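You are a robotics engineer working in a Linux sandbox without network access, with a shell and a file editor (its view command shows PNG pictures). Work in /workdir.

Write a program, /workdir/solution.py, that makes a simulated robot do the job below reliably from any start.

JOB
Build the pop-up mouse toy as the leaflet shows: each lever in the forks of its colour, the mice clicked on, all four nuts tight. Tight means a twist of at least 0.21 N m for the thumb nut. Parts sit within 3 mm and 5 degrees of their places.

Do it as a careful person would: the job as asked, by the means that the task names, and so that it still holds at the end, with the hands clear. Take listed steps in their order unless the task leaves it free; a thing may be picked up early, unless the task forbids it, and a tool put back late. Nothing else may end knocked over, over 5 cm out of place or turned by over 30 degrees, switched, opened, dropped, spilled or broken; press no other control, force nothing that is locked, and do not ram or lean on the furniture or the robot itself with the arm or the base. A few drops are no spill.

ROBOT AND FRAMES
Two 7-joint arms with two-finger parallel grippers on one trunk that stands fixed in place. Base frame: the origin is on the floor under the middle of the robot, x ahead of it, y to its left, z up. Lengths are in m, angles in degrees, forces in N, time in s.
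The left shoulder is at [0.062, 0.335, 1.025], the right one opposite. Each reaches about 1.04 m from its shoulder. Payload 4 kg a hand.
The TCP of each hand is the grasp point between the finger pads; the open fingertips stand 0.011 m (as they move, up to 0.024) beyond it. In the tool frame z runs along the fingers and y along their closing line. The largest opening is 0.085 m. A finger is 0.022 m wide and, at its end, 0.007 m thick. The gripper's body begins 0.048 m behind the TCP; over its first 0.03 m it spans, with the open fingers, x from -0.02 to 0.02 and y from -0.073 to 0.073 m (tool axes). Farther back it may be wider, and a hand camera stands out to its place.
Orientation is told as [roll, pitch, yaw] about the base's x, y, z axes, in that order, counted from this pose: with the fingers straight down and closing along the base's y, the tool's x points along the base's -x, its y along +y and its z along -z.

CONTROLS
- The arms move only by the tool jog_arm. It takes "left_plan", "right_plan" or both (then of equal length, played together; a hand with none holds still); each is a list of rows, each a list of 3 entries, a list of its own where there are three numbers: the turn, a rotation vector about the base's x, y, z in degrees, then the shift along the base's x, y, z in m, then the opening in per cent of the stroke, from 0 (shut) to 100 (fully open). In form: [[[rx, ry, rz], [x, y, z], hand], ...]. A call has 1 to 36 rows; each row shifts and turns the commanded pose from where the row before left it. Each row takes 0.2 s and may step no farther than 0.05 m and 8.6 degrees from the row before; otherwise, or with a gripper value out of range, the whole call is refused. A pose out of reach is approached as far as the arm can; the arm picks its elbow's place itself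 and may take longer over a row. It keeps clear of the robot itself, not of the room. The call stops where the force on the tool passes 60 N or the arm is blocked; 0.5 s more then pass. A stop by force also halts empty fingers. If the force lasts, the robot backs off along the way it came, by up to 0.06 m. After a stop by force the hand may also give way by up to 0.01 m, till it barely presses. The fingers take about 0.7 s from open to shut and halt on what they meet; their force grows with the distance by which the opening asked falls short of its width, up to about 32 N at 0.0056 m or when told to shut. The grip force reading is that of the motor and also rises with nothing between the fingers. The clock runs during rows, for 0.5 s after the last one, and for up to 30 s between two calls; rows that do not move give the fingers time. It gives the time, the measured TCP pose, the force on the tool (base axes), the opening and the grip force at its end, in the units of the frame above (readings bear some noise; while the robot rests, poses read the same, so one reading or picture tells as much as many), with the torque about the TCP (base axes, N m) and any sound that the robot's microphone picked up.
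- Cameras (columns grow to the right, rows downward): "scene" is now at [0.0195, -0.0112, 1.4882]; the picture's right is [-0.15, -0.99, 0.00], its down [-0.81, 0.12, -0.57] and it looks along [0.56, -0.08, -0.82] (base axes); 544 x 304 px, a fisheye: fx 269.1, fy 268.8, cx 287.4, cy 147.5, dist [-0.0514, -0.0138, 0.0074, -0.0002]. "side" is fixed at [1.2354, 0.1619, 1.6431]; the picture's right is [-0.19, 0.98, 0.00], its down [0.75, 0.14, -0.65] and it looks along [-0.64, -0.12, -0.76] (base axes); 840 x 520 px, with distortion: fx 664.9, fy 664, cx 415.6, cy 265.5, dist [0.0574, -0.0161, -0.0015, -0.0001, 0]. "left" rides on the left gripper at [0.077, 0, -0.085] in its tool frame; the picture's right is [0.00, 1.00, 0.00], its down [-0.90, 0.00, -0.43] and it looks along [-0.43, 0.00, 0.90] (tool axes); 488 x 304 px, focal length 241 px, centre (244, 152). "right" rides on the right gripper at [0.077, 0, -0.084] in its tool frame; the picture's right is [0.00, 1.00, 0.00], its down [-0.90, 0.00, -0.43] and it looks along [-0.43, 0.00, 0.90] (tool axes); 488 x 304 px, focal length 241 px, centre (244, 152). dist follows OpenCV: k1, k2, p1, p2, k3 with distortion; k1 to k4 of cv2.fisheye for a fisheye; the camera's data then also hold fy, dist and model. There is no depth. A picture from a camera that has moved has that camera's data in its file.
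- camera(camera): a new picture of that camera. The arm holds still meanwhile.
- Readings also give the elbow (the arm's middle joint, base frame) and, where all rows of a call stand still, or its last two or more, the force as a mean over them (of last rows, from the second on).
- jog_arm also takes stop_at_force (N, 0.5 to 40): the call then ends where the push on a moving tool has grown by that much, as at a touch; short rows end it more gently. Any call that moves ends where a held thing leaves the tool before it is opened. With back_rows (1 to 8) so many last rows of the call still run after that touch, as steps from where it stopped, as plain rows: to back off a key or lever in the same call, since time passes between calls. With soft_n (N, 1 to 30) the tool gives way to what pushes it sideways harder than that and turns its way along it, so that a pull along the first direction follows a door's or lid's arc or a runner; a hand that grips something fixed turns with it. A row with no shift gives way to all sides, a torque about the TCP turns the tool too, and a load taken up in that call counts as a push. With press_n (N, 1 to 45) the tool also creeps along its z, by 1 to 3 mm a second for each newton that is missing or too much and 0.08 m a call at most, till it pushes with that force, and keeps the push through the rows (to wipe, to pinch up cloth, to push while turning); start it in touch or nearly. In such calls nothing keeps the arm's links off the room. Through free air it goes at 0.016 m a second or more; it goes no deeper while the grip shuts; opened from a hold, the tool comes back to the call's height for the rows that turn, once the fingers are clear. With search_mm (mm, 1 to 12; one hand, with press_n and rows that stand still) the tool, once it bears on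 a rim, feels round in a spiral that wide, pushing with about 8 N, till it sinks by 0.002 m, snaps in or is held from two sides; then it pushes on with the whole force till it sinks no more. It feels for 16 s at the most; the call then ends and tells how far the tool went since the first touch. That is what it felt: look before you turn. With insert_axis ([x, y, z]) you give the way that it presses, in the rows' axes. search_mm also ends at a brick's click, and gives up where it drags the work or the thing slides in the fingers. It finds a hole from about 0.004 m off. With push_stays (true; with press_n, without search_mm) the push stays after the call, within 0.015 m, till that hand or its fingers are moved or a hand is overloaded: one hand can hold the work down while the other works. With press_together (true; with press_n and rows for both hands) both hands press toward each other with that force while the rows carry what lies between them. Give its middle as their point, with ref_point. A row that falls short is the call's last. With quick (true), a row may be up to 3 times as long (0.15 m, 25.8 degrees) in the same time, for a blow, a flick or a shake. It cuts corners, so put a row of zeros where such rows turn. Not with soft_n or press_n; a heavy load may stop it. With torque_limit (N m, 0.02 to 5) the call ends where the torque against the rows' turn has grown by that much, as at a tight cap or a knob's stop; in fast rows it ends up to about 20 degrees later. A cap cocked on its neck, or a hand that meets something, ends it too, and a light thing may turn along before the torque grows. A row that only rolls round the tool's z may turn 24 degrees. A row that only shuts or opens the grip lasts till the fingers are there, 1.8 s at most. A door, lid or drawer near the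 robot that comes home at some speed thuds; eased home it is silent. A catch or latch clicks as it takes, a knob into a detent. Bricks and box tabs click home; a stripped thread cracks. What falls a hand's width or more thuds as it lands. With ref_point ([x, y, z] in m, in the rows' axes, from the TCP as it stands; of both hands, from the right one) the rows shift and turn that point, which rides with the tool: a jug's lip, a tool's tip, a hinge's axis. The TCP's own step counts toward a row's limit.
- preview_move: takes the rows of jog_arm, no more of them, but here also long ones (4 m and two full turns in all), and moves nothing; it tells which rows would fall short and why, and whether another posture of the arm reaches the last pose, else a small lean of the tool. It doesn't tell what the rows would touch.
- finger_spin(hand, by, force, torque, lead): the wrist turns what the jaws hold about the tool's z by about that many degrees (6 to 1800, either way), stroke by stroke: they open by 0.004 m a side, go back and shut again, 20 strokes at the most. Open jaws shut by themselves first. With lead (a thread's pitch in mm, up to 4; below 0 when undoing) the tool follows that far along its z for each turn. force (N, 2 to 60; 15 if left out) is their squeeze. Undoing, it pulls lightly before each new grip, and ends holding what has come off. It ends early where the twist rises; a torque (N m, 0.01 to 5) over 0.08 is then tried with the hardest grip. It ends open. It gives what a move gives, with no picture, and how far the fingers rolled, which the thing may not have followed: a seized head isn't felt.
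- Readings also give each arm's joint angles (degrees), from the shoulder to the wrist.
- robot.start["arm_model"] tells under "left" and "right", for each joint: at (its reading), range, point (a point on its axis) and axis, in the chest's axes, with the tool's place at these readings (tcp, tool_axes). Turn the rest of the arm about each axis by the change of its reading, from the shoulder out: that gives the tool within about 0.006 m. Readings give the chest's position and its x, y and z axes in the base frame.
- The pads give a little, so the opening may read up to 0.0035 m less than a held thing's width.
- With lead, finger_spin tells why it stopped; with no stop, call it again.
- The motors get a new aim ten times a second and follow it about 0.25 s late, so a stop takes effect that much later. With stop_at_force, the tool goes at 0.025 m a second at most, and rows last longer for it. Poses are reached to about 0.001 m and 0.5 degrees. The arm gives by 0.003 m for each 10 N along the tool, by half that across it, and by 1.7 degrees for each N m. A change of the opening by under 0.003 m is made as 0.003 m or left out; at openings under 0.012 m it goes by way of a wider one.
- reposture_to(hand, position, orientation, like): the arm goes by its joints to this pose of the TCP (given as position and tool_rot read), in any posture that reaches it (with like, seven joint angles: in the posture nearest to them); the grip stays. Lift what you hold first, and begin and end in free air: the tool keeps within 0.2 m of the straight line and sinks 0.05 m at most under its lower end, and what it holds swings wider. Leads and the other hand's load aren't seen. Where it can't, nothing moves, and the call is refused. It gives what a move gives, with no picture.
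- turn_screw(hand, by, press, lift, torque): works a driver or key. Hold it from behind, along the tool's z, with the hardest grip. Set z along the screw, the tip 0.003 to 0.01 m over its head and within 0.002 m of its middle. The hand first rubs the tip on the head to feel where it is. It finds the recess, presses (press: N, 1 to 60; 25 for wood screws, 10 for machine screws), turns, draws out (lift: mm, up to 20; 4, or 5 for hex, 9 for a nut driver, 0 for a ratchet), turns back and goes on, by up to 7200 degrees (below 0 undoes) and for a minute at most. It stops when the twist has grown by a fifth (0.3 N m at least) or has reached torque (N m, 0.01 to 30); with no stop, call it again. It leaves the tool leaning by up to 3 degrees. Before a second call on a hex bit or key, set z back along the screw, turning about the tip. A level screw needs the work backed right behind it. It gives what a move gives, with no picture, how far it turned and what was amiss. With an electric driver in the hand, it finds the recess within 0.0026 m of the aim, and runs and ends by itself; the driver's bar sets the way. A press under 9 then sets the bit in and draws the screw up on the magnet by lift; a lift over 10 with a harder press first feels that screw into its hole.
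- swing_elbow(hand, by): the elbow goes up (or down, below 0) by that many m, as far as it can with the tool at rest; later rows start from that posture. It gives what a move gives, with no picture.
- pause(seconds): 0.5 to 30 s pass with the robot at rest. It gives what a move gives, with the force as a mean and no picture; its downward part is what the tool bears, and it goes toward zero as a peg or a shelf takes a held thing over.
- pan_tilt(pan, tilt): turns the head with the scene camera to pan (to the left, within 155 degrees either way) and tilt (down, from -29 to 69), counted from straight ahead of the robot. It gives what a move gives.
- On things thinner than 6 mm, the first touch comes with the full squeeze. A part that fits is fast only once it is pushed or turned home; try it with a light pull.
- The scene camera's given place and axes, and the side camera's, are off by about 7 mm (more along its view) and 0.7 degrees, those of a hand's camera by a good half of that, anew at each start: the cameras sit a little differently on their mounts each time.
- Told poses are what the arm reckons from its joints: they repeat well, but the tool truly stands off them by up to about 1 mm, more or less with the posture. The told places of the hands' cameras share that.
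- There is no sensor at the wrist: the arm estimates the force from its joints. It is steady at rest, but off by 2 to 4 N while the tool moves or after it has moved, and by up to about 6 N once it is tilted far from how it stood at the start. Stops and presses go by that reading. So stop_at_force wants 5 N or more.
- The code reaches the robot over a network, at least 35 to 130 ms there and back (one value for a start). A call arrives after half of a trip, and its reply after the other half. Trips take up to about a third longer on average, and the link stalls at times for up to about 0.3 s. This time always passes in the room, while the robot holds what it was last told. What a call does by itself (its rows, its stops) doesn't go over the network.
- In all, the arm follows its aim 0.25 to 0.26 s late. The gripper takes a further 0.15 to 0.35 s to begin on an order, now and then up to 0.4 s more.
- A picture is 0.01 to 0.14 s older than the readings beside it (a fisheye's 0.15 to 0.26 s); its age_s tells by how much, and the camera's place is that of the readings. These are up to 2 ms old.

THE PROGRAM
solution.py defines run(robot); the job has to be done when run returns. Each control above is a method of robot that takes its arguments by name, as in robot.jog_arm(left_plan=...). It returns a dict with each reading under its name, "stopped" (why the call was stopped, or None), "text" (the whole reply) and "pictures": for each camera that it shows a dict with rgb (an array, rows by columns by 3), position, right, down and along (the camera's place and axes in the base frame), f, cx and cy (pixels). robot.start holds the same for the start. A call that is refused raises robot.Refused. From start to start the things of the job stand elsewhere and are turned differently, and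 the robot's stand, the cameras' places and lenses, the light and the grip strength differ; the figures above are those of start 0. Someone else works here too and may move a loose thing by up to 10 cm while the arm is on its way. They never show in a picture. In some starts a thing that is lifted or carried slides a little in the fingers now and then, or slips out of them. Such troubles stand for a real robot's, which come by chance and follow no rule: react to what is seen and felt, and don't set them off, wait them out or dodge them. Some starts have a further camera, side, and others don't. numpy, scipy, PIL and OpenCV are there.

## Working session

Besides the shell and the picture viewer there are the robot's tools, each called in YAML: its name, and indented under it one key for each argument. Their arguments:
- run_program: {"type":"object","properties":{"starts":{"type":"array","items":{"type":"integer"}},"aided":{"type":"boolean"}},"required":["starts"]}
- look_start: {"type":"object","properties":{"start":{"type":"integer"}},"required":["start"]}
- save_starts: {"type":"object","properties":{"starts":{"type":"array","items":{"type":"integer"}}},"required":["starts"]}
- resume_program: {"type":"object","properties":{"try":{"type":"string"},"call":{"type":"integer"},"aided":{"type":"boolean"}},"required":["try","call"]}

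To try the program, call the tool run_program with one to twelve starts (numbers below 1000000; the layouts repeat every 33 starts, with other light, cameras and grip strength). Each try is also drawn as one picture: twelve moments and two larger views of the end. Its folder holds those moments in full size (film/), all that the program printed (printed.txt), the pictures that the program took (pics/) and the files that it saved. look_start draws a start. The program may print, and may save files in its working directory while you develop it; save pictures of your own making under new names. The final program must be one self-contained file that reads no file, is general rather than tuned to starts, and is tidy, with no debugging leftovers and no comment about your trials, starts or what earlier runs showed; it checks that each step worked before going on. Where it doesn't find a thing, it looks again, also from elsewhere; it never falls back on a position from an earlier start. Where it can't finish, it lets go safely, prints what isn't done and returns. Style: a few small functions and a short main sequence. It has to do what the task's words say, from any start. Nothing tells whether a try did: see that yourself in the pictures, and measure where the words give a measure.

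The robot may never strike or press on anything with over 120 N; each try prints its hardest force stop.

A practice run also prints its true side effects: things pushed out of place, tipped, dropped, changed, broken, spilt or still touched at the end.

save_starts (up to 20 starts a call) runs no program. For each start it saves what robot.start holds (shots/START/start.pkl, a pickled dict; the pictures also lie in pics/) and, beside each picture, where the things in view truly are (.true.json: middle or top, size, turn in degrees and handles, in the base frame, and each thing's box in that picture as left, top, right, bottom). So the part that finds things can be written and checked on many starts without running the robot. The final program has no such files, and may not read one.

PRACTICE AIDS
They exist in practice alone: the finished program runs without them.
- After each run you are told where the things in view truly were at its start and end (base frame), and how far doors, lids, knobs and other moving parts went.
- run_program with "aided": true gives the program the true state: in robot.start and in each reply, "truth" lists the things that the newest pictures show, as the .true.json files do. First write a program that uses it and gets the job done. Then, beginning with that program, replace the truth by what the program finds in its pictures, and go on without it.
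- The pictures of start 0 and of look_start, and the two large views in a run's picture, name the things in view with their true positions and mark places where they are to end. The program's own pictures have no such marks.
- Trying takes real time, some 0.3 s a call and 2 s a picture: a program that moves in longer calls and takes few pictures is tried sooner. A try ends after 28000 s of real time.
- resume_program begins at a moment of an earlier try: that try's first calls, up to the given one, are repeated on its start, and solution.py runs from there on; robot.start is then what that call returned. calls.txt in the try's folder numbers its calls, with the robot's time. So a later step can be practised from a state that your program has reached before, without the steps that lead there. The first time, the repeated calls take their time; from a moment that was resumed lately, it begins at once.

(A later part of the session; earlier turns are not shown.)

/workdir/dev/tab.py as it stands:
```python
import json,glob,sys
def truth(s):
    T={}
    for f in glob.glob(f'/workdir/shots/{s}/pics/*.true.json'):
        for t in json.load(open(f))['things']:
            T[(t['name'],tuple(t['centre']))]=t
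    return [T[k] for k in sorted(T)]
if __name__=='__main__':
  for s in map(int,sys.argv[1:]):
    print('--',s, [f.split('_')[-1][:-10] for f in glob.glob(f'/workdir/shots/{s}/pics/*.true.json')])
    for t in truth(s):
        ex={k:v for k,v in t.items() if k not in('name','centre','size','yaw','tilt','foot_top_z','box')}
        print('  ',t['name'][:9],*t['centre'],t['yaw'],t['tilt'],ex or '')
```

```bash
cd /workdir; ls runs/004_start0 runs/004_start0/pics; cat runs/004_start0/calls.txt | cut -c1-250; cat > dev/mont.py <<'E'
import sys,cv2,numpy as np
out=sys.argv[1]; s=float(sys.argv[2]); c=int(sys.argv[3]); fs=sys.argv[4:]
ims=[cv2.resize(cv2.imread(f),None,fx=s,fy=s,interpolation=cv2.INTER_CUBIC if s>=1 else cv2.INTER_AREA) for f in fs]
h=max(i.shape[0] for i in ims); w=max(i.shape[1] for i in ims)
r=(len(ims)+c-1)//c
M=np.zeros((r*h,c*w,3),np.uint8)
for k,i in enumerate(ims):
    i=i.copy(); cv2.putText(i,'/'.join(fs[k].split('/')[-3::2])[-28:] if len(set(f.rsplit('/',1)[0] for f in fs))>1 else fs[k].split('/')[-1],(3,12),0,0.4,(0,0,255),1)
    M[k//c*h:k//c*h+i.shape[0],k%c*w:k%c*w+i.shape[1]]=i
cv2.imwrite(out,M)
E
python3 dev/mont.py /tmp/a.png 1.6 2 $(ls runs/004_start0/pics/*left.png | sed -n 2,5p)
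```

```text
runs/004_start0:
calls.txt
film
film.png
pics
printed.txt
solution.py

runs/004_start0/pics:
000_left.json
000_left.png
000_right.json
000_right.png
000_scene.json
000_scene.png
000_side.json
000_side.png
003_left.json
003_left.png
006_left.json
006_left.png
008_left.json
008_left.png
010_left.json
010_left.png
012_left.json
012_left.png
015_left.json
015_left.png
017_left.json
017_left.png
020_left.json
020_left.png
022_left.json
022_left.png
024_left.json
024_left.png
027_left.json
027_left.png
029_right.json
029_right.png
031_right.json
031_right.png
034_right.json
034_right.png
1 2.4 s jog_arm
2 4.7 s jog_arm
3 4.8 s camera
4 6.7 s jog_arm
5 6.8 s camera
6 8.6 s jog_arm
7 8.7 s camera
8 10.2 s jog_arm
9 10.3 s camera
10 11.3 s jog_arm
11 11.4 s camera
12 14.6 s jog_arm
13 14.7 s camera
14 16.3 s jog_arm
15 16.4 s camera
16 20.0 s jog_arm
17 20.0 s camera
18 21.2 s jog_arm
19 21.3 s camera
20 23.1 s jog_arm
21 23.2 s camera
22 26.2 s jog_arm
23 26.3 s camera
24 28.8 s jog_arm
25 28.9 s camera
26 30.2 s jog_arm
27 30.3 s camera
28 33.1 s jog_arm
29 33.1 s camera
```

View /tmp/a.png

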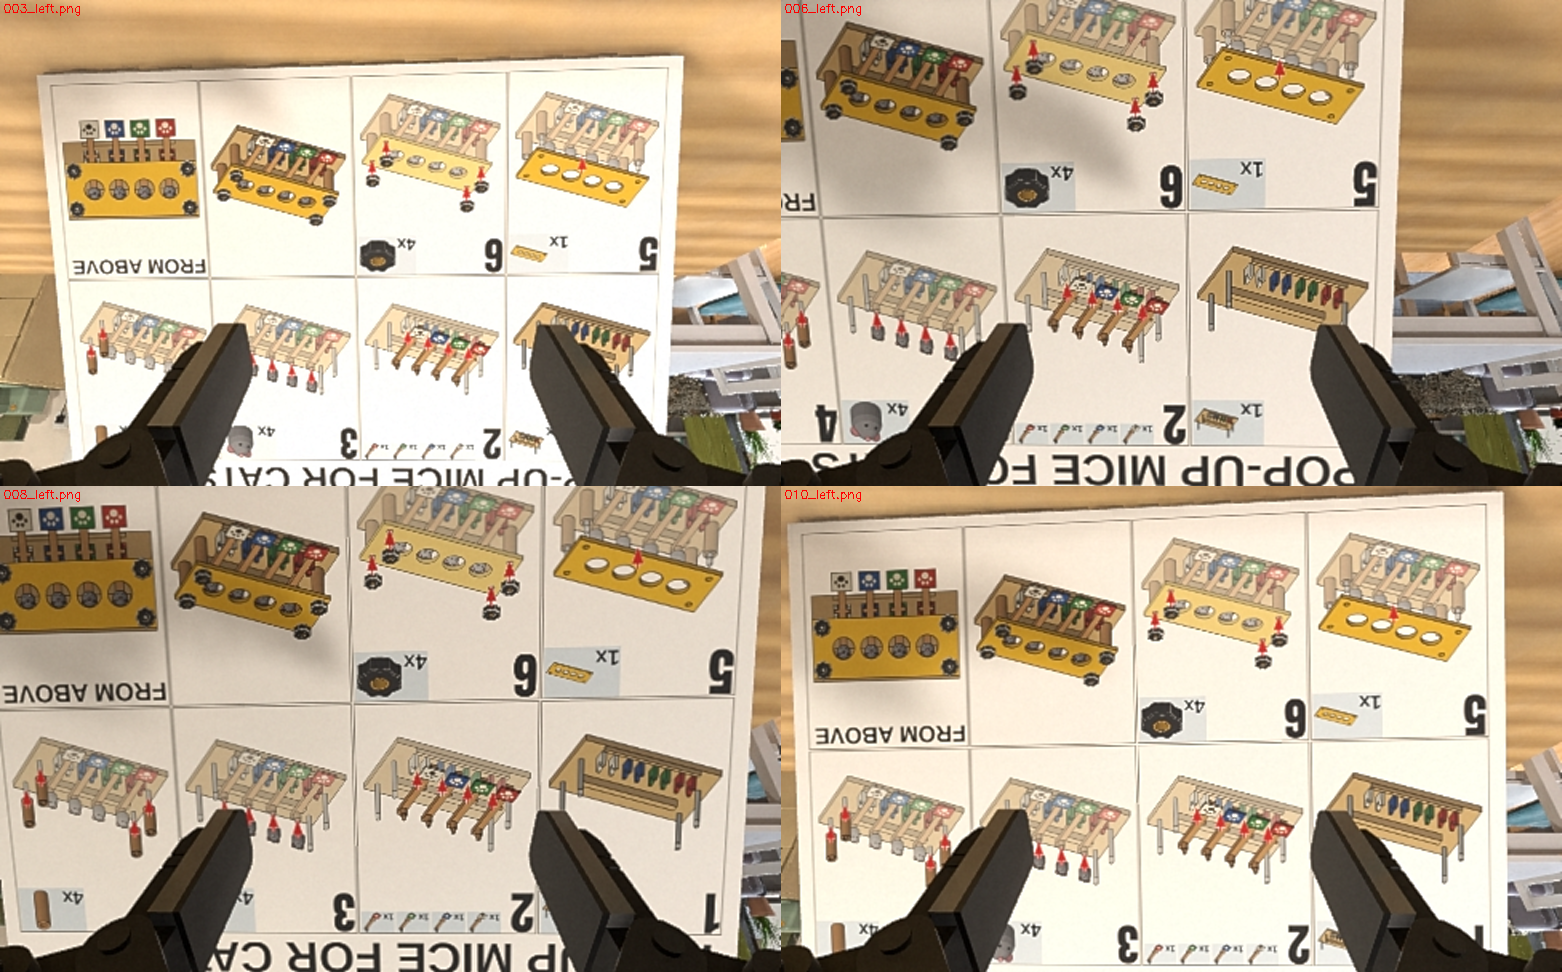

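```bash
cd /workdir; python3 - <<'E'
import cv2,numpy as np
a=cv2.imread('runs/004_start0/pics/008_left.png')[::-1,::-1]
b=cv2.imread('runs/004_start0/pics/006_left.png')[::-1,::-1]
A=cv2.resize(a[190:304,260:488],None,fx=6,fy=6,interpolation=cv2.INTER_CUBIC)
B=cv2.resize(b[20:160,240:468],None,fx=6,fy=6,interpolation=cv2.INTER_CUBIC)
cv2.imwrite('/tmp/a.png',np.vstack([A,B]))
E
python3 dev/mont.py /tmp/b.png 1.6 2 $(ls runs/004_start0/pics/*right.png | sed -n 2,5p)
```

```text
(no output)
```

View /tmp/a.png

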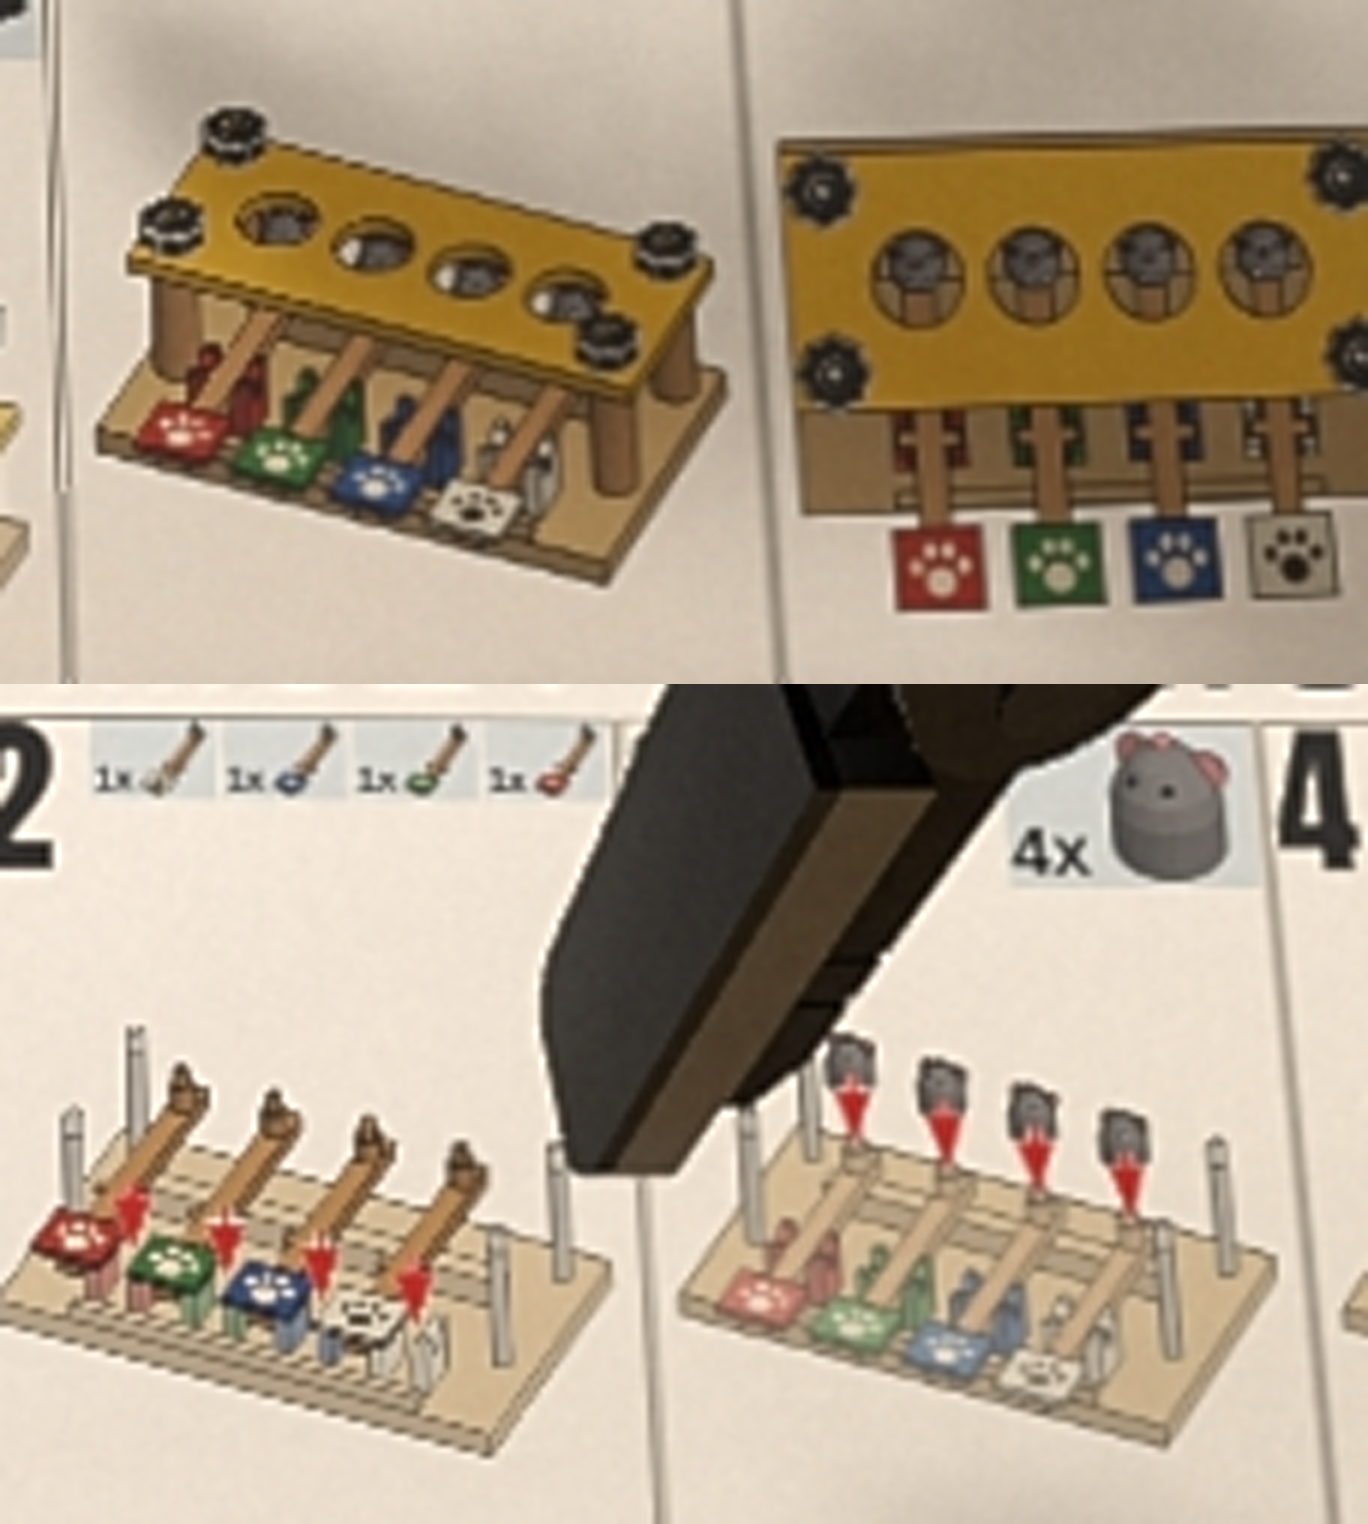

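View /tmp/b.png

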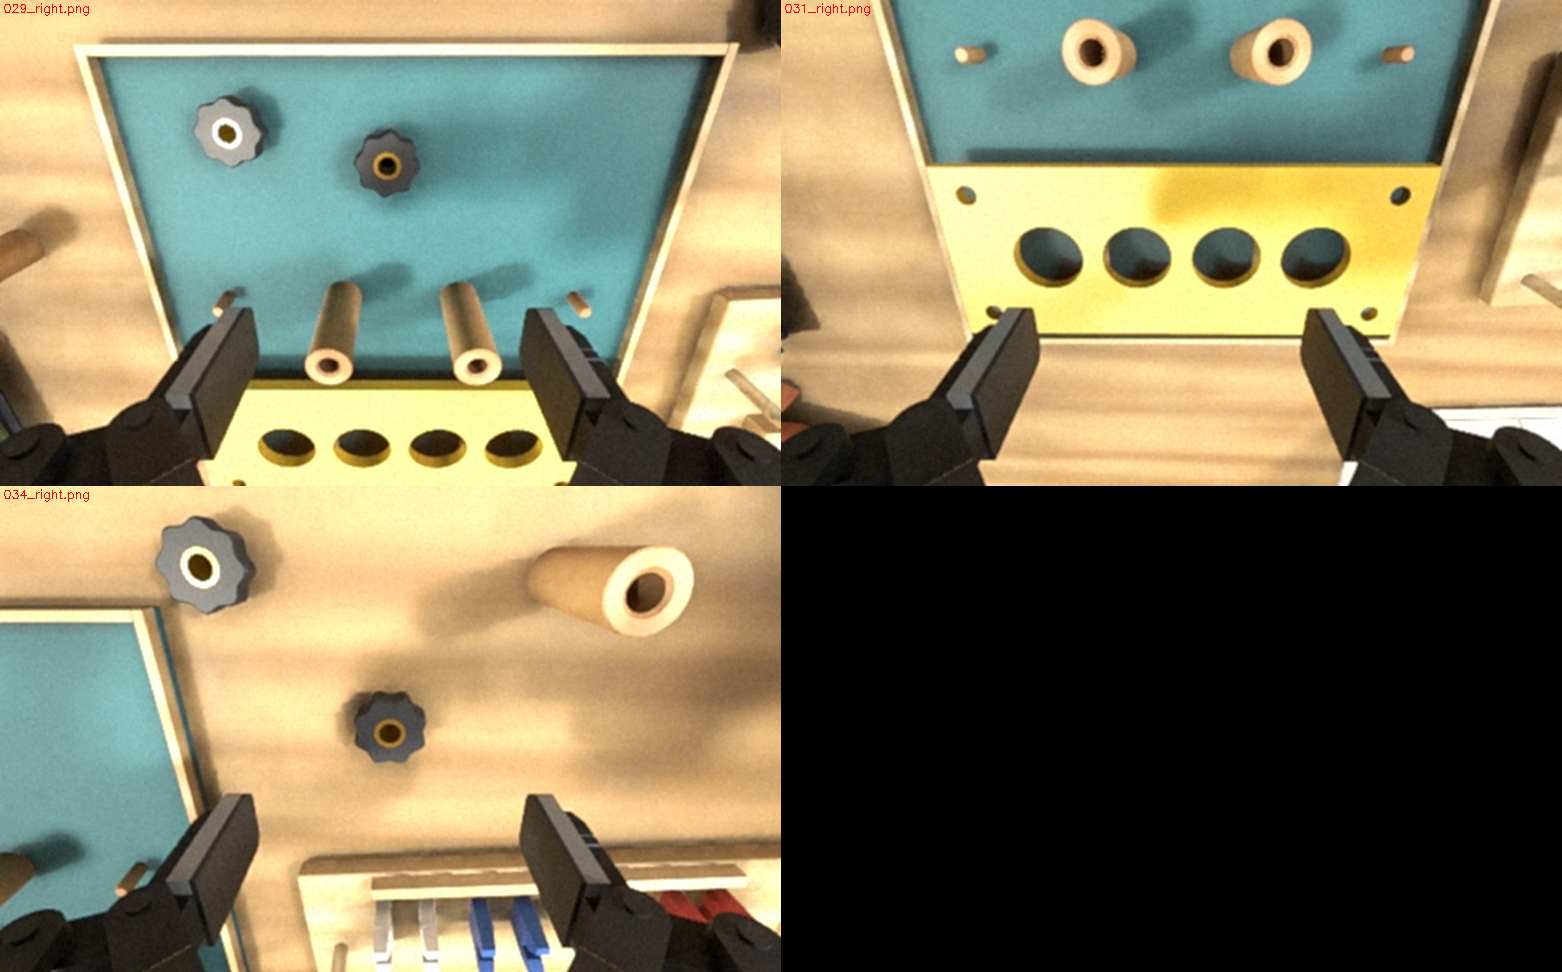

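```bash
cd /workdir; python3 dev/mont.py /tmp/a.png 0.66 6 $(for i in $(seq 0 32); do echo shots/$i/pics/000_left.png; done); python3 dev/mont.py /tmp/b.png 0.66 6 $(for i in $(seq 0 32); do echo shots/$i/pics/000_right.png; done)
```

```text
(no output)
```

View /tmp/a.png

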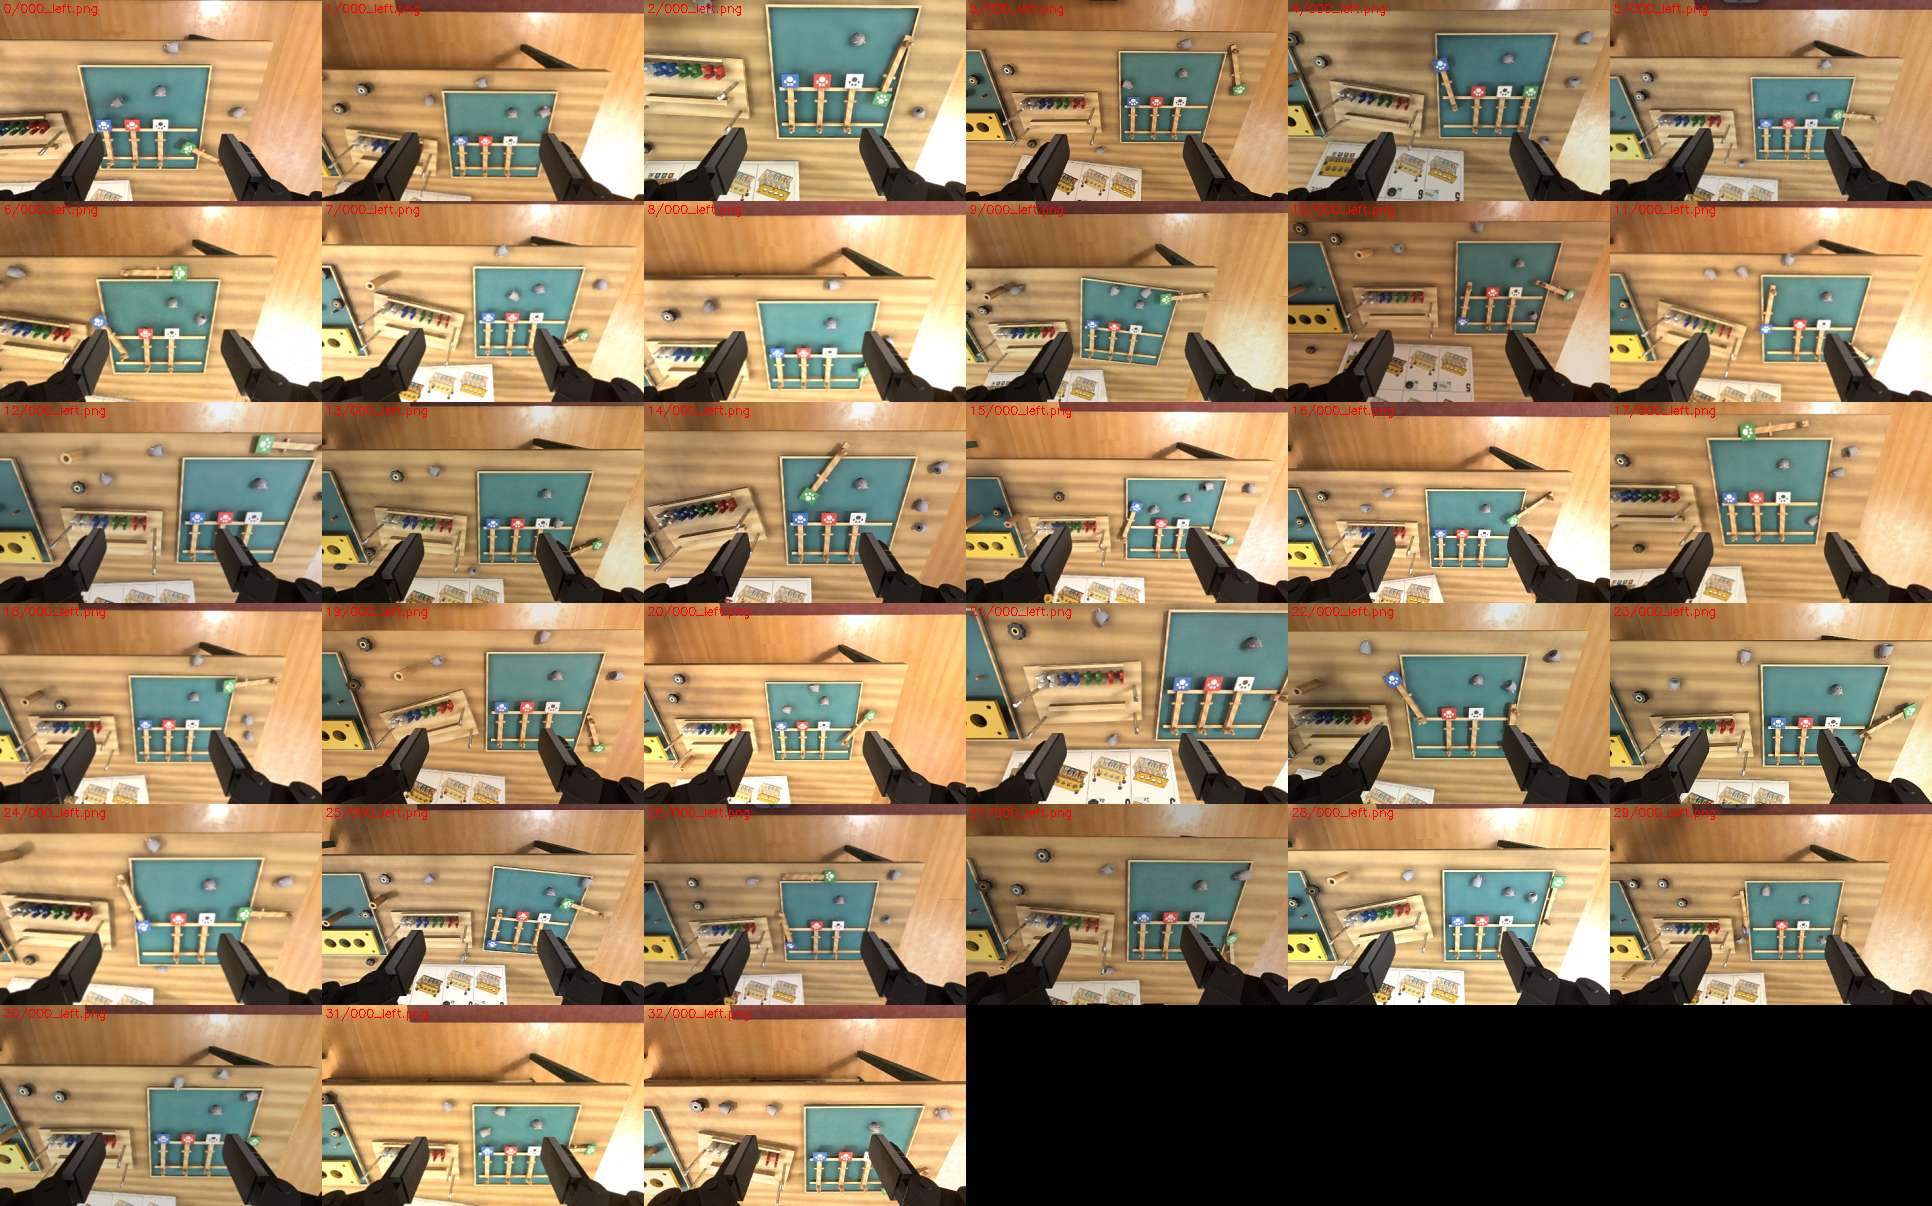

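View /tmp/b.png

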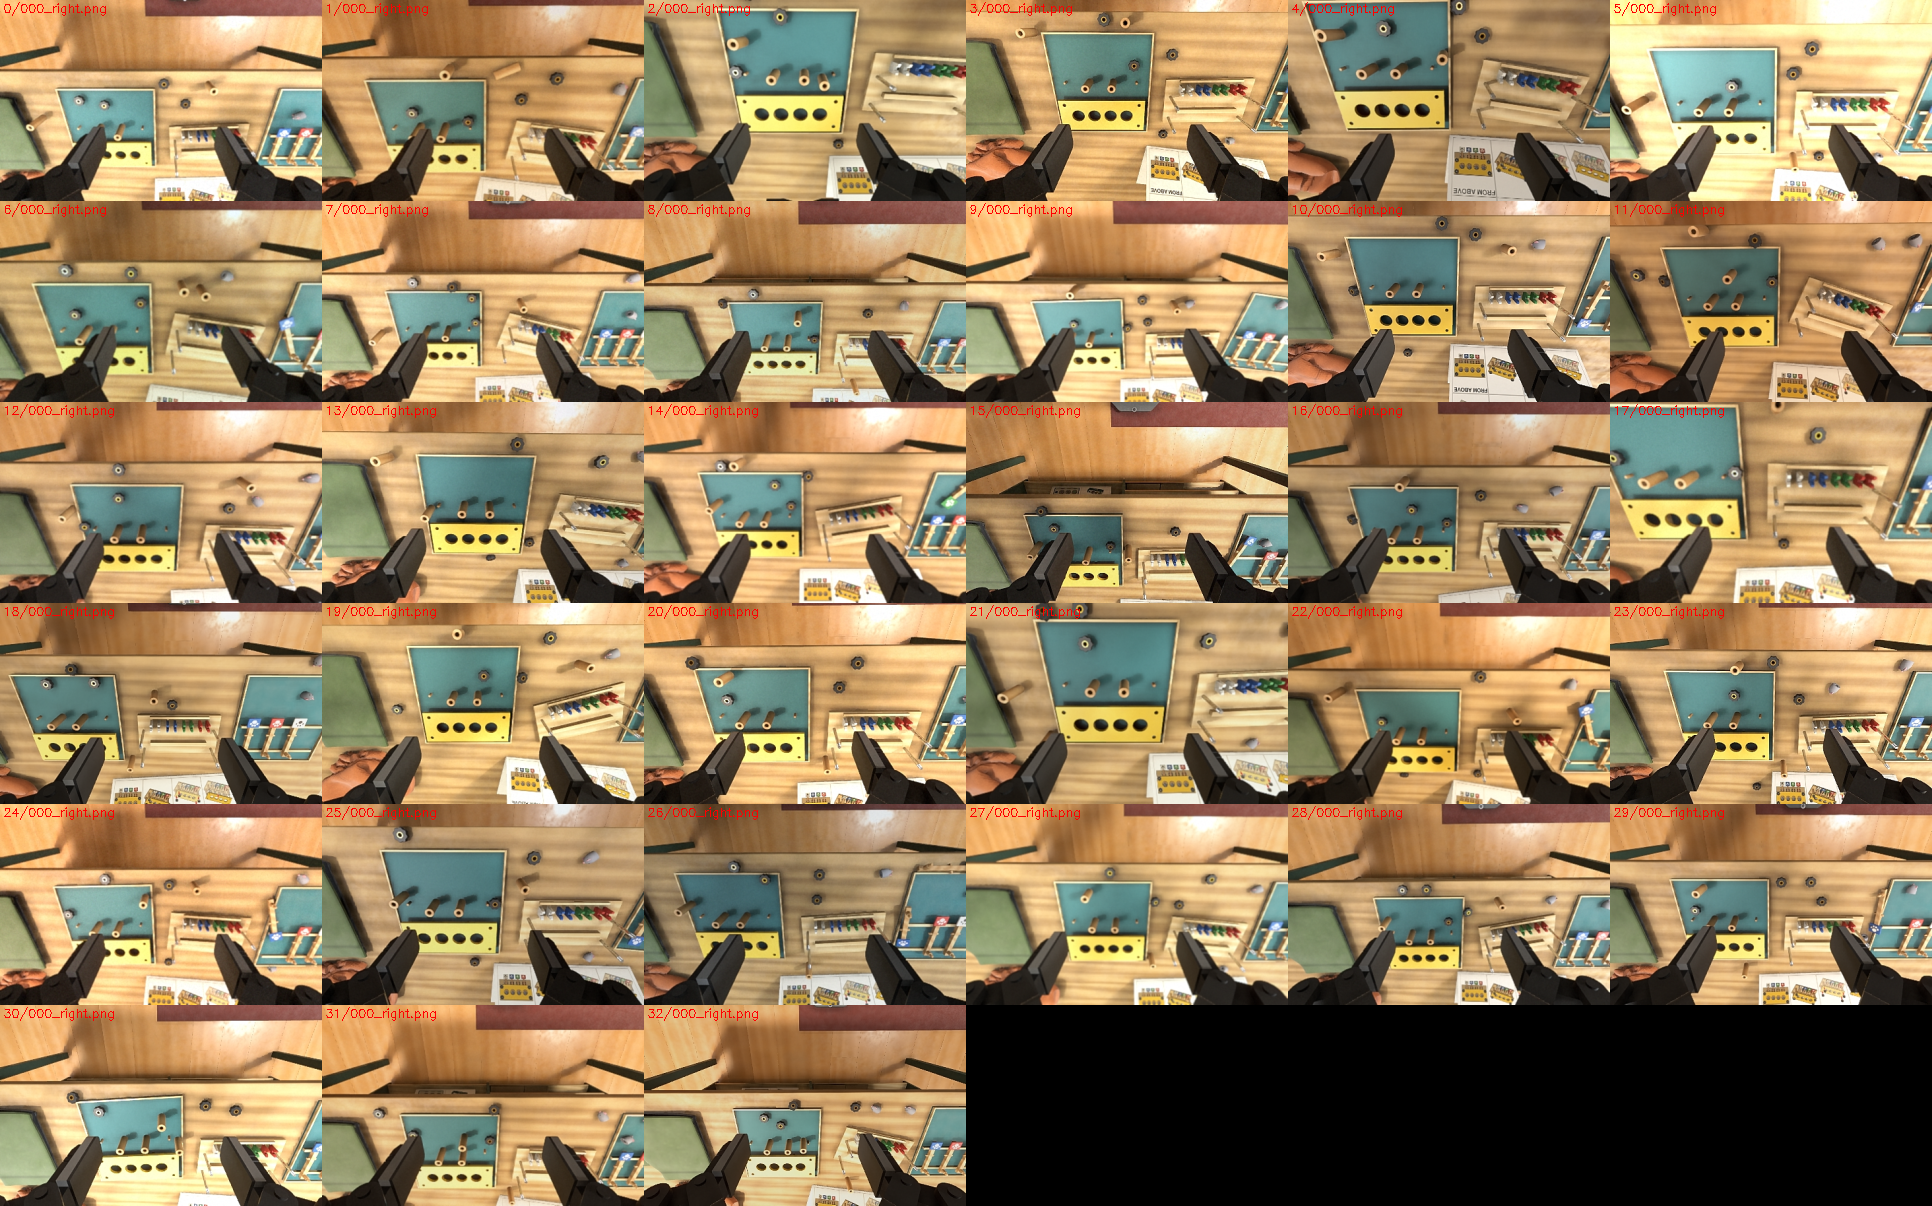

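```bash
cd /workdir; python3 - <<'E'
import sys; sys.path.insert(0,'/workdir/dev')
from tab import truth
import numpy as np,pickle
for s in range(33):
    T=truth(s); st=pickle.load(open(f'shots/{s}/start.pkl','rb'))
    b=[t for t in T if t['name']=='toy base'][0]; c=[t for t in T if t['name']=='cheese board'][0]
    o=f"{s:2d} base {b['centre'][:2]} {b['yaw']:.0f} board {c['centre'][:2]} "
    for t in T:
        p=np.array(t['centre'][:2]); dl=np.linalg.norm(p-[.06,.33]); dr=np.linalg.norm(p-[.06,-.33])
        if min(dl,dr)>0.735 and t['name']!='toy base': o+=f" | {t['name'].split()[-1]} {t['centre'][:2]} {min(dl,dr):.2f}"
        if 'lever' in t['name'] and t['tilt']>12: o+=f" | {t['name'].split()[0]} tilt {t['tilt']}"
    print(o, 'side' in st['pictures'], st['chest position'])
E
```

```text
 0 base [0.7, 0.004] -87 board [0.735, -0.295]  True [-0.0, -0.0002, 1.0248]
 1 base [0.759, 0.074] -99 board [0.785, -0.245]  True [-0.0001, -0.0002, 1.0247]
 2 base [0.57, 0.102] -93 board [0.635, -0.195]  True [0.0003, 0.0, 1.0248]
 3 base [0.597, -0.049] -89 board [0.635, -0.345]  True [-0.0, -0.0, 1.0248]
 4 base [0.611, 0.067] -100 board [0.635, -0.245]  True [-0.0001, 0.0, 1.0251]
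 5 base [0.631, -0.044] -90 board [0.685, -0.345]  | head [0.773, 0.084] 0.75 | nut [0.764, -0.086] 0.75 True [-0.0002, -0.0001, 1.0248]
 6 base [0.73, 0.003] -100 board [0.785, -0.295]  True [-0.0002, -0.0, 1.0249]
 7 base [0.682, 0.021] -106 board [0.735, -0.295]  True [-0.0001, -0.0, 1.025]
 8 base [0.744, 0.109] -91 board [0.785, -0.195]  | board [0.785, -0.195] 0.74 | lever [0.756, 0.594] 0.74 | spacer [0.897, 0.068] 0.88 True [-0.0002, -0.0001, 1.0247]
 9 base [0.752, 0.077] -88 board [0.787, -0.25]  True [0.0001, -0.0, 1.0249]
10 base [0.606, -0.094] -90 board [0.635, -0.395]  True [0.0001, 0.0, 1.0249]
11 base [0.64, -0.049] -109 board [0.685, -0.345]  | blue tilt 17 True [0.0001, 0.0001, 1.0249]
12 base [0.703, -0.033] -92 board [0.737, -0.353]  True [-0.0001, -0.0001, 1.0249]
13 base [0.639, -0.075] -96 board [0.685, -0.395]  | head [0.791, 0.058] 0.78 True [0.0002, 0.0001, 1.0248]
14 base [0.62, 0.004] -79 board [0.685, -0.295]  True [-0.0, -0.0, 1.0248]
15 base [0.704, 0.108] -89 board [0.735, -0.195]  True [0.0002, 0.0, 1.0248]
16 base [0.686, -0.07] -91 board [0.735, -0.395]  True [-0.0, 0.0001, 1.0251]
17 base [0.585, -0.041] -91 board [0.635, -0.345]  True [-0.0001, 0.0001, 1.0248]
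18 base [0.65, -0.09] -90 board [0.685, -0.395]  True [-0.0, 0.0, 1.025]
19 base [0.606, -0.024] -73 board [0.635, -0.345]  True [-0.0, 0.0, 1.0248]
20 base [0.7, 0.01] -90 board [0.735, -0.295]  | green tilt 15 | head [0.823, 0.059] 0.81 | spacer [0.799, -0.111] 0.77 True [0.0001, -0.0, 1.0246]
21 base [0.58, 0.068] -87 board [0.635, -0.245]  True [0.0001, -0.0, 1.0248]
22 base [0.7, 0.11] -90 board [0.735, -0.195]  | nut [0.815, -0.24] 0.76 True [-0.0001, 0.0, 1.0249]
23 base [0.704, -0.019] -87 board [0.735, -0.345]  | nut [0.928, -0.269] 0.87 | spacer [0.82, -0.179] 0.77 True [-0.0, 0.0001, 1.025]
24 base [0.671, 0.05] -94 board [0.73, -0.249]  | head [0.816, 0.3] 0.76 True [0.0, -0.0, 1.0246]
25 base [0.65, 0.01] -90 board [0.685, -0.295]  | head [0.761, 0.102] 0.74 True [0.0001, 0.0001, 1.0248]
26 base [0.655, -0.033] -86 board [0.685, -0.345]  | blue tilt 17 | green tilt 34 | spacer [0.784, -0.134] 0.75 True [0.0002, -0.0, 1.0248]
27 base [0.705, -0.029] -96 board [0.735, -0.345]  | head [0.843, 0.077] 0.82 | spacer [0.784, -0.195] 0.74 True [-0.0, 0.0001, 1.0249]
28 base [0.667, 0.019] -79 board [0.735, -0.295]  True [0.0001, -0.0001, 1.0248]
29 base [0.65, -0.04] -90 board [0.685, -0.345]  | blue tilt 57 True [0.0002, -0.0001, 1.0247]
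30 base [0.75, -0.04] -90 board [0.775, -0.34]  True [-0.0, -0.0001, 1.0249]
31 base [0.752, 0.065] -92 board [0.785, -0.245]  | spacer [0.871, -0.06] 0.85 True [0.0, -0.0001, 1.0247]
32 base [0.729, 0.072] -104 board [0.789, -0.246]  | lever [0.795, 0.512] 0.76 | spacer [0.879, 0.004] 0.88 True [0.0, -0.0001, 1.0248]
```

```bash
cd /workdir; cat > dev/base.py <<'E'
import numpy as np, cv2, time, pickle
from scipy.spatial.transform import Rotation as Rot
R0=np.diag([-1.,1,-1])
def rpy(r,p,y): return Rot.from_euler('xyz',[r,p,y],degrees=True).as_matrix()@R0
def hand(yaw,tilt=0,roll=0):
    # tilt>0: fingers point toward the side opposite the camera
    return rpy(roll,-tilt,yaw)
SHOTS=[]
class Arm:
    def __init__(s,robot,name):
        s.r=robot; s.n=name; s.last=robot.start; s.g=100
        s.sync()
    def meas(s): return np.array(s.last[s.n+'_position']), rpy(*s.last[s.n+'_tool_rot'])
    def sync(s): s.p,s.R=s.meas()
    def home(s):
        y=0.33 if s.n=='left' else -0.33
        s.last=s.r.reposture_to(hand=s.n,position=[0.48,y,1.0],orientation=[0,0,180],like=[0,20,0,90,0,70,0]); s.sync(); s.say()
    def say(s,*a):
        L=s.last; n=s.n
        print(n[0],'t',L['t'],*a,'F',L[n+'_wrist_force'],'M',L[n+'_moment'],'gap',L[n+'_finger_gap'],'q',np.round(L[n+'_joint angles']).astype(int).tolist(),L['stopped'] or '', [l for l in L['text'].split('\n') if not l.startswith(('left_','right_','t:','chest','head'))])
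    def go(s,p=None,R=None,g=None,step=0.045,ang=8,hold=0,**kw):
        p=s.p if p is None else np.array(p,float); R=s.R if R is None else R
        if g is not None: s.g=g
        e0=Rot.from_matrix(s.R@R0).as_euler('xyz',degrees=True); e1=Rot.from_matrix(R@R0).as_euler('xyz',degrees=True)
        e0[2]%=360; e1[2]%=360
        n=int(max(1,np.ceil(np.linalg.norm(p-s.p)/step),np.ceil(np.abs(e1-e0).sum()/ang)))
        Rs=[rpy(*(e0+(e1-e0)*k/n)) for k in range(n+1)]
        rows=[[Rot.from_matrix(b@a.T).as_rotvec(degrees=True).tolist(),((p-s.p)/n).tolist(),s.g] for a,b in zip(Rs,Rs[1:])]+[[[0,0,0],[0,0,0],s.g]]*hold
        for i in range(0,len(rows),36):
            s.last=s.r.jog_arm(**{s.n+'_plan':rows[i:i+36]},**kw)
            if s.last['stopped']: break
        s.p,s.R=p,R
        m=s.meas()
        s.say('p',m[0],'err',np.round((m[0]-p)*1000,1),np.round(Rot.from_matrix(m[1]@R.T).as_rotvec(degrees=True),1))
        if s.last['stopped'] or np.linalg.norm(m[0]-p)>0.004: s.sync()
        return s.last
    def pic(s,tag=''):
        r=s.r.camera(camera=s.n); c=dict(r['pictures'][s.n]); c['arm']=s.n; c['tag']=tag
        c['tp'],c['tR']=s.meas(); c['gap']=s.last[s.n+'_finger_gap']; c['truth']=r.get('truth'); c['keys']=list(r.keys())
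        SHOTS.append(c); return c
    def view(s,target,dist,yaw=180,tilt=0,g=None,tag=''):
        R=hand(yaw,tilt)
        c=np.array(target)-dist*R@np.array([-.43,0,.903])
        s.go(c-R@np.array([.077,0,-.085]),R,g)
        return s.pic(tag)
def dump(): pickle.dump(SHOTS,open('shots.pkl','wb'))
E
cat dev/base.py > solution.py; cat >> solution.py <<'E'
def run(robot):
    t0=time.time()
    L=Arm(robot,'left'); R=Arm(robot,'right')
    L.home(); R.home()
    b=[0.585,0.1,0.79]
    for yaw,tilt in[(180,0),(180,-25),(90,0),(90,25),(270,0),(20,20),(130,10)]:
        L.view(b,0.23,yaw,tilt,tag='base')
    f=[0.53,0.12,0.79]
    L.view(f,0.16,90,20,tag='fork'); L.view(f,0.16,180,-25,tag='fork'); L.view([0.62,0.2,0.82],0.16,90,25,tag='stud')
    l=[0.604,0.383,0.78]
    for yaw,tilt in[(90,-25),(90,20),(180,-10),(270,25),(340,20)]:
        L.view(l,0.15,yaw,tilt,tag='lever')
    m=[0.47,0.447,0.77]
    for yaw,tilt in[(340,25),(270,25),(180,-25),(100,25)]:
        L.view(m,0.14,yaw,tilt,tag='mouse')
    m=[0.386,0.487,0.761]
    for yaw,tilt in[(110,-25),(200,10),(290,15)]:
        L.view(m,0.14,yaw,tilt,tag='mouse2')
    L.go([0.45,0.4,1.0],hand(180))
    c=[0.635,-0.195,0.775]
    for yaw,tilt in[(180,-20),(90,0),(270,0),(30,25)]:
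        R.view(c,0.21,yaw,tilt,tag='board')
    c=[0.54,-0.227,0.8]
    for yaw,tilt in[(30,25),(90,-25)]:
        R.view(c,0.16,yaw,tilt,tag='spacer')
    c=[0.429,-0.208,0.763]
    for yaw,tilt in[(90,-25),(90,25),(270,20)]:
        R.view(c,0.15,yaw,tilt,tag='nut')
    print(SHOTS[0]['keys'], time.time()-t0)
    dump()
E
```

```text
(no output)
```

run_program:
  starts: [2]
  aided: true

```text
start 2: the program ran to its end; ended at 129 s after 65 calls; force stops 0; side effects: none; picture: runs/005_start2/film.png
truly, at the start (base frame, m): toy base middle [0.57, 0.102, 0.795], turned -93.0 degrees; red paddle lever middle [0.604, 0.383, 0.78], turned -90.0 degrees; green paddle lever middle [0.531, 0.522, 0.777], turned 76.0 degrees; blue paddle lever middle [0.604, 0.319, 0.78], turned -90.0 degrees; white paddle lever middle [0.604, 0.447, 0.78], turned -90.0 degrees; wooden spacer middle [0.474, -0.288, 0.783], turned 46.0 degrees; wooden spacer middle [0.54, -0.163, 0.783], turned -90.0 degrees; wooden spacer middle [0.54, -0.227, 0.783], turned -90.0 degrees; wooden spacer middle [0.551, -0.123, 0.783], turned 66.0 degrees; cheese board middle [0.635, -0.195, 0.775], turned -90.0 degrees; mouse head middle [0.63, 0.615, 0.76], turned 92.0 degrees; mouse head middle [0.47, 0.447, 0.768], turned -90.0 degrees; mouse head middle [0.418, 0.17, 0.76], turned -142.0 degrees; mouse head middle [0.386, 0.487, 0.761], turned 21.0 degrees; thumb nut middle [0.741, -0.069, 0.757], turned -65.0 degrees; thumb nut middle [0.429, -0.208, 0.763], turned 52.0 degrees
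truly, at the end (base frame, m): toy base middle [0.57, 0.102, 0.795], turned -93.0 degrees; red paddle lever middle [0.604, 0.383, 0.78], turned -90.0 degrees; green paddle lever middle [0.531, 0.522, 0.777], turned 76.0 degrees; blue paddle lever middle [0.604, 0.319, 0.78], turned -90.0 degrees; white paddle lever middle [0.604, 0.447, 0.78], turned -90.0 degrees; wooden spacer middle [0.474, -0.288, 0.783], turned 46.0 degrees; wooden spacer middle [0.54, -0.163, 0.783], turned -90.0 degrees; wooden spacer middle [0.54, -0.227, 0.783], turned -90.0 degrees; wooden spacer middle [0.551, -0.123, 0.783], turned 66.0 degrees; cheese board middle [0.635, -0.195, 0.775], turned -90.0 degrees; mouse head middle [0.63, 0.615, 0.76], turned 92.0 degrees; mouse head middle [0.47, 0.447, 0.768], turned -90.0 degrees; mouse head middle [0.418, 0.17, 0.76], turned -142.0 degrees; mouse head middle [0.386, 0.487, 0.761], turned 21.0 degrees; thumb nut middle [0.741, -0.069, 0.757], turned -65.0 degrees; thumb nut middle [0.429, -0.208, 0.763], turned 52.0 degrees
 0.0851 q [-49, 34, -16, 118, -10, 34, -66]  ["left joints allow a turn about the tool's z of: [320.0, -160.0]"]
l t 97.0 p [0.4512 0.4025 0.9987] err [ 1.2  2.5 -1.3] [ 0.4  0.1 -0.1] F [0.2, 1.0, -0.5] M [-0.21, -0.09, -0.15] gap 0.0851 q [-41, 20, -41, 97, 14, 68, -4]  ["left joints allow a turn about the tool's z of: [230.0, -190.0]"]
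r t 98.8 p [ 0.6118 -0.1946  0.8772] err [ 0.1  0.4 -0.7] [ 0.1  0.3 -0.2] F [-0.5, -0.8, -0.7] M [0.09, -0.18, -0.03] gap 0.0851 q [18, 33, 2, 98, 8, 30, -23]  ["right joints allow a turn about the tool's z of: [210.0, -240.0]"]
r t 102.3 p [ 0.6355 -0.2077  0.8788] err [ 0.5  0.6 -0.8] [-0.2  0.1 -0.3] F [-1.8, 0.1, 0.1] M [0.17, -0.37, -0.01] gap 0.0851 q [22, 47, 21, 69, -16, 67, -91]  ["right joints allow a turn about the tool's z of: [100.0, -310.0]"]
r t 107.7 p [ 0.6358 -0.1802  0.879 ] err [ 0.8  1.5 -0.6] [-0.2  0.1 -0. ] F [-1.5, -1.0, 0.1] M [0.18, -0.03, 0.05] gap 0.0851 q [4, 49, -22, 66, 18, 68, 64]  ["right joints allow a turn about the tool's z of: [280.0, -130.0]"]
r t 115.2 p [ 0.588  -0.2208  0.8628] err [ 1.7  2.3 -1.4] [ 0.1 -0.3 -0.2] F [-0.5, -0.7, -0.2] M [0.19, 0.02, -0.06] gap 0.0851 q [19, 32, 19, 110, -53, 25, -109]  ["right joints allow a turn about the tool's z of: [80.0, -360.0]"]
r t 116.5 p [ 0.5263 -0.2333  0.8556] err [ 1.6  2.6 -1.8] [ 0.1 -0.3 -0. ] F [-2.0, -0.5, 0.9] M [-0.02, -0.06, -0.03] gap 0.0851 q [13, 26, 11, 122, -62, 18, -97]  ["right joints allow a turn about the tool's z of: [90.0, -360.0]"]
r t 120.0 p [ 0.5424 -0.192   0.8488] err [ 2.4  2.4 -1.6] [ 0.  -0.4  0.2] F [-1.0, -0.6, 0.2] M [0.09, -0.04, 0.09] gap 0.0851 q [47, 48, 32, 83, -1, 63, -112]  ["right joints allow a turn about the tool's z of: [110.0, -330.0]"]
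r t 121.4 p [ 0.431  -0.1733  0.8014] err [ 2.   2.1 -2. ] [ 0.1 -0.5  0.1] F [-0.6, -0.9, 0.3] M [0.2, 0.01, -0.09] gap 0.0851 q [59, 46, 33, 103, -2, 50, -121]  ["right joints allow a turn about the tool's z of: [110.0, -360.0]"]
r t 123.7 p [ 0.4307 -0.2156  0.8118] err [ 1.7  2.4 -2.2] [ 0.2 -0.3 -0.2] F [-0.8, 1.1, 0.8] M [-0.23, 0.05, -0.01] gap 0.0851 q [-11, 34, -11, 120, -38, 32, -55]  ["right joints allow a turn about the tool's z of: [140.0, -330.0]"]
r t 129.3 p [ 0.431  -0.1999  0.8113] err [ 2.   2.6 -3.4] [-0.1  0.3 -0.2] F [-0.8, 0.0, 1.0] M [0.05, -0.18, -0.08] gap 0.0851 q [14, 42, -28, 106, 41, 58, 24]  ["right joints allow a turn about the tool's z of: [300.0, -180.0]"]
['stopped', 'text', 'taken', 'truth', 'pictures'] 188.9649019241333
```

```bash
ls /workdir/runs/*start2
```

```text
calls.txt
film
film.png
pics
printed.txt
shots.pkl
solution.py
```

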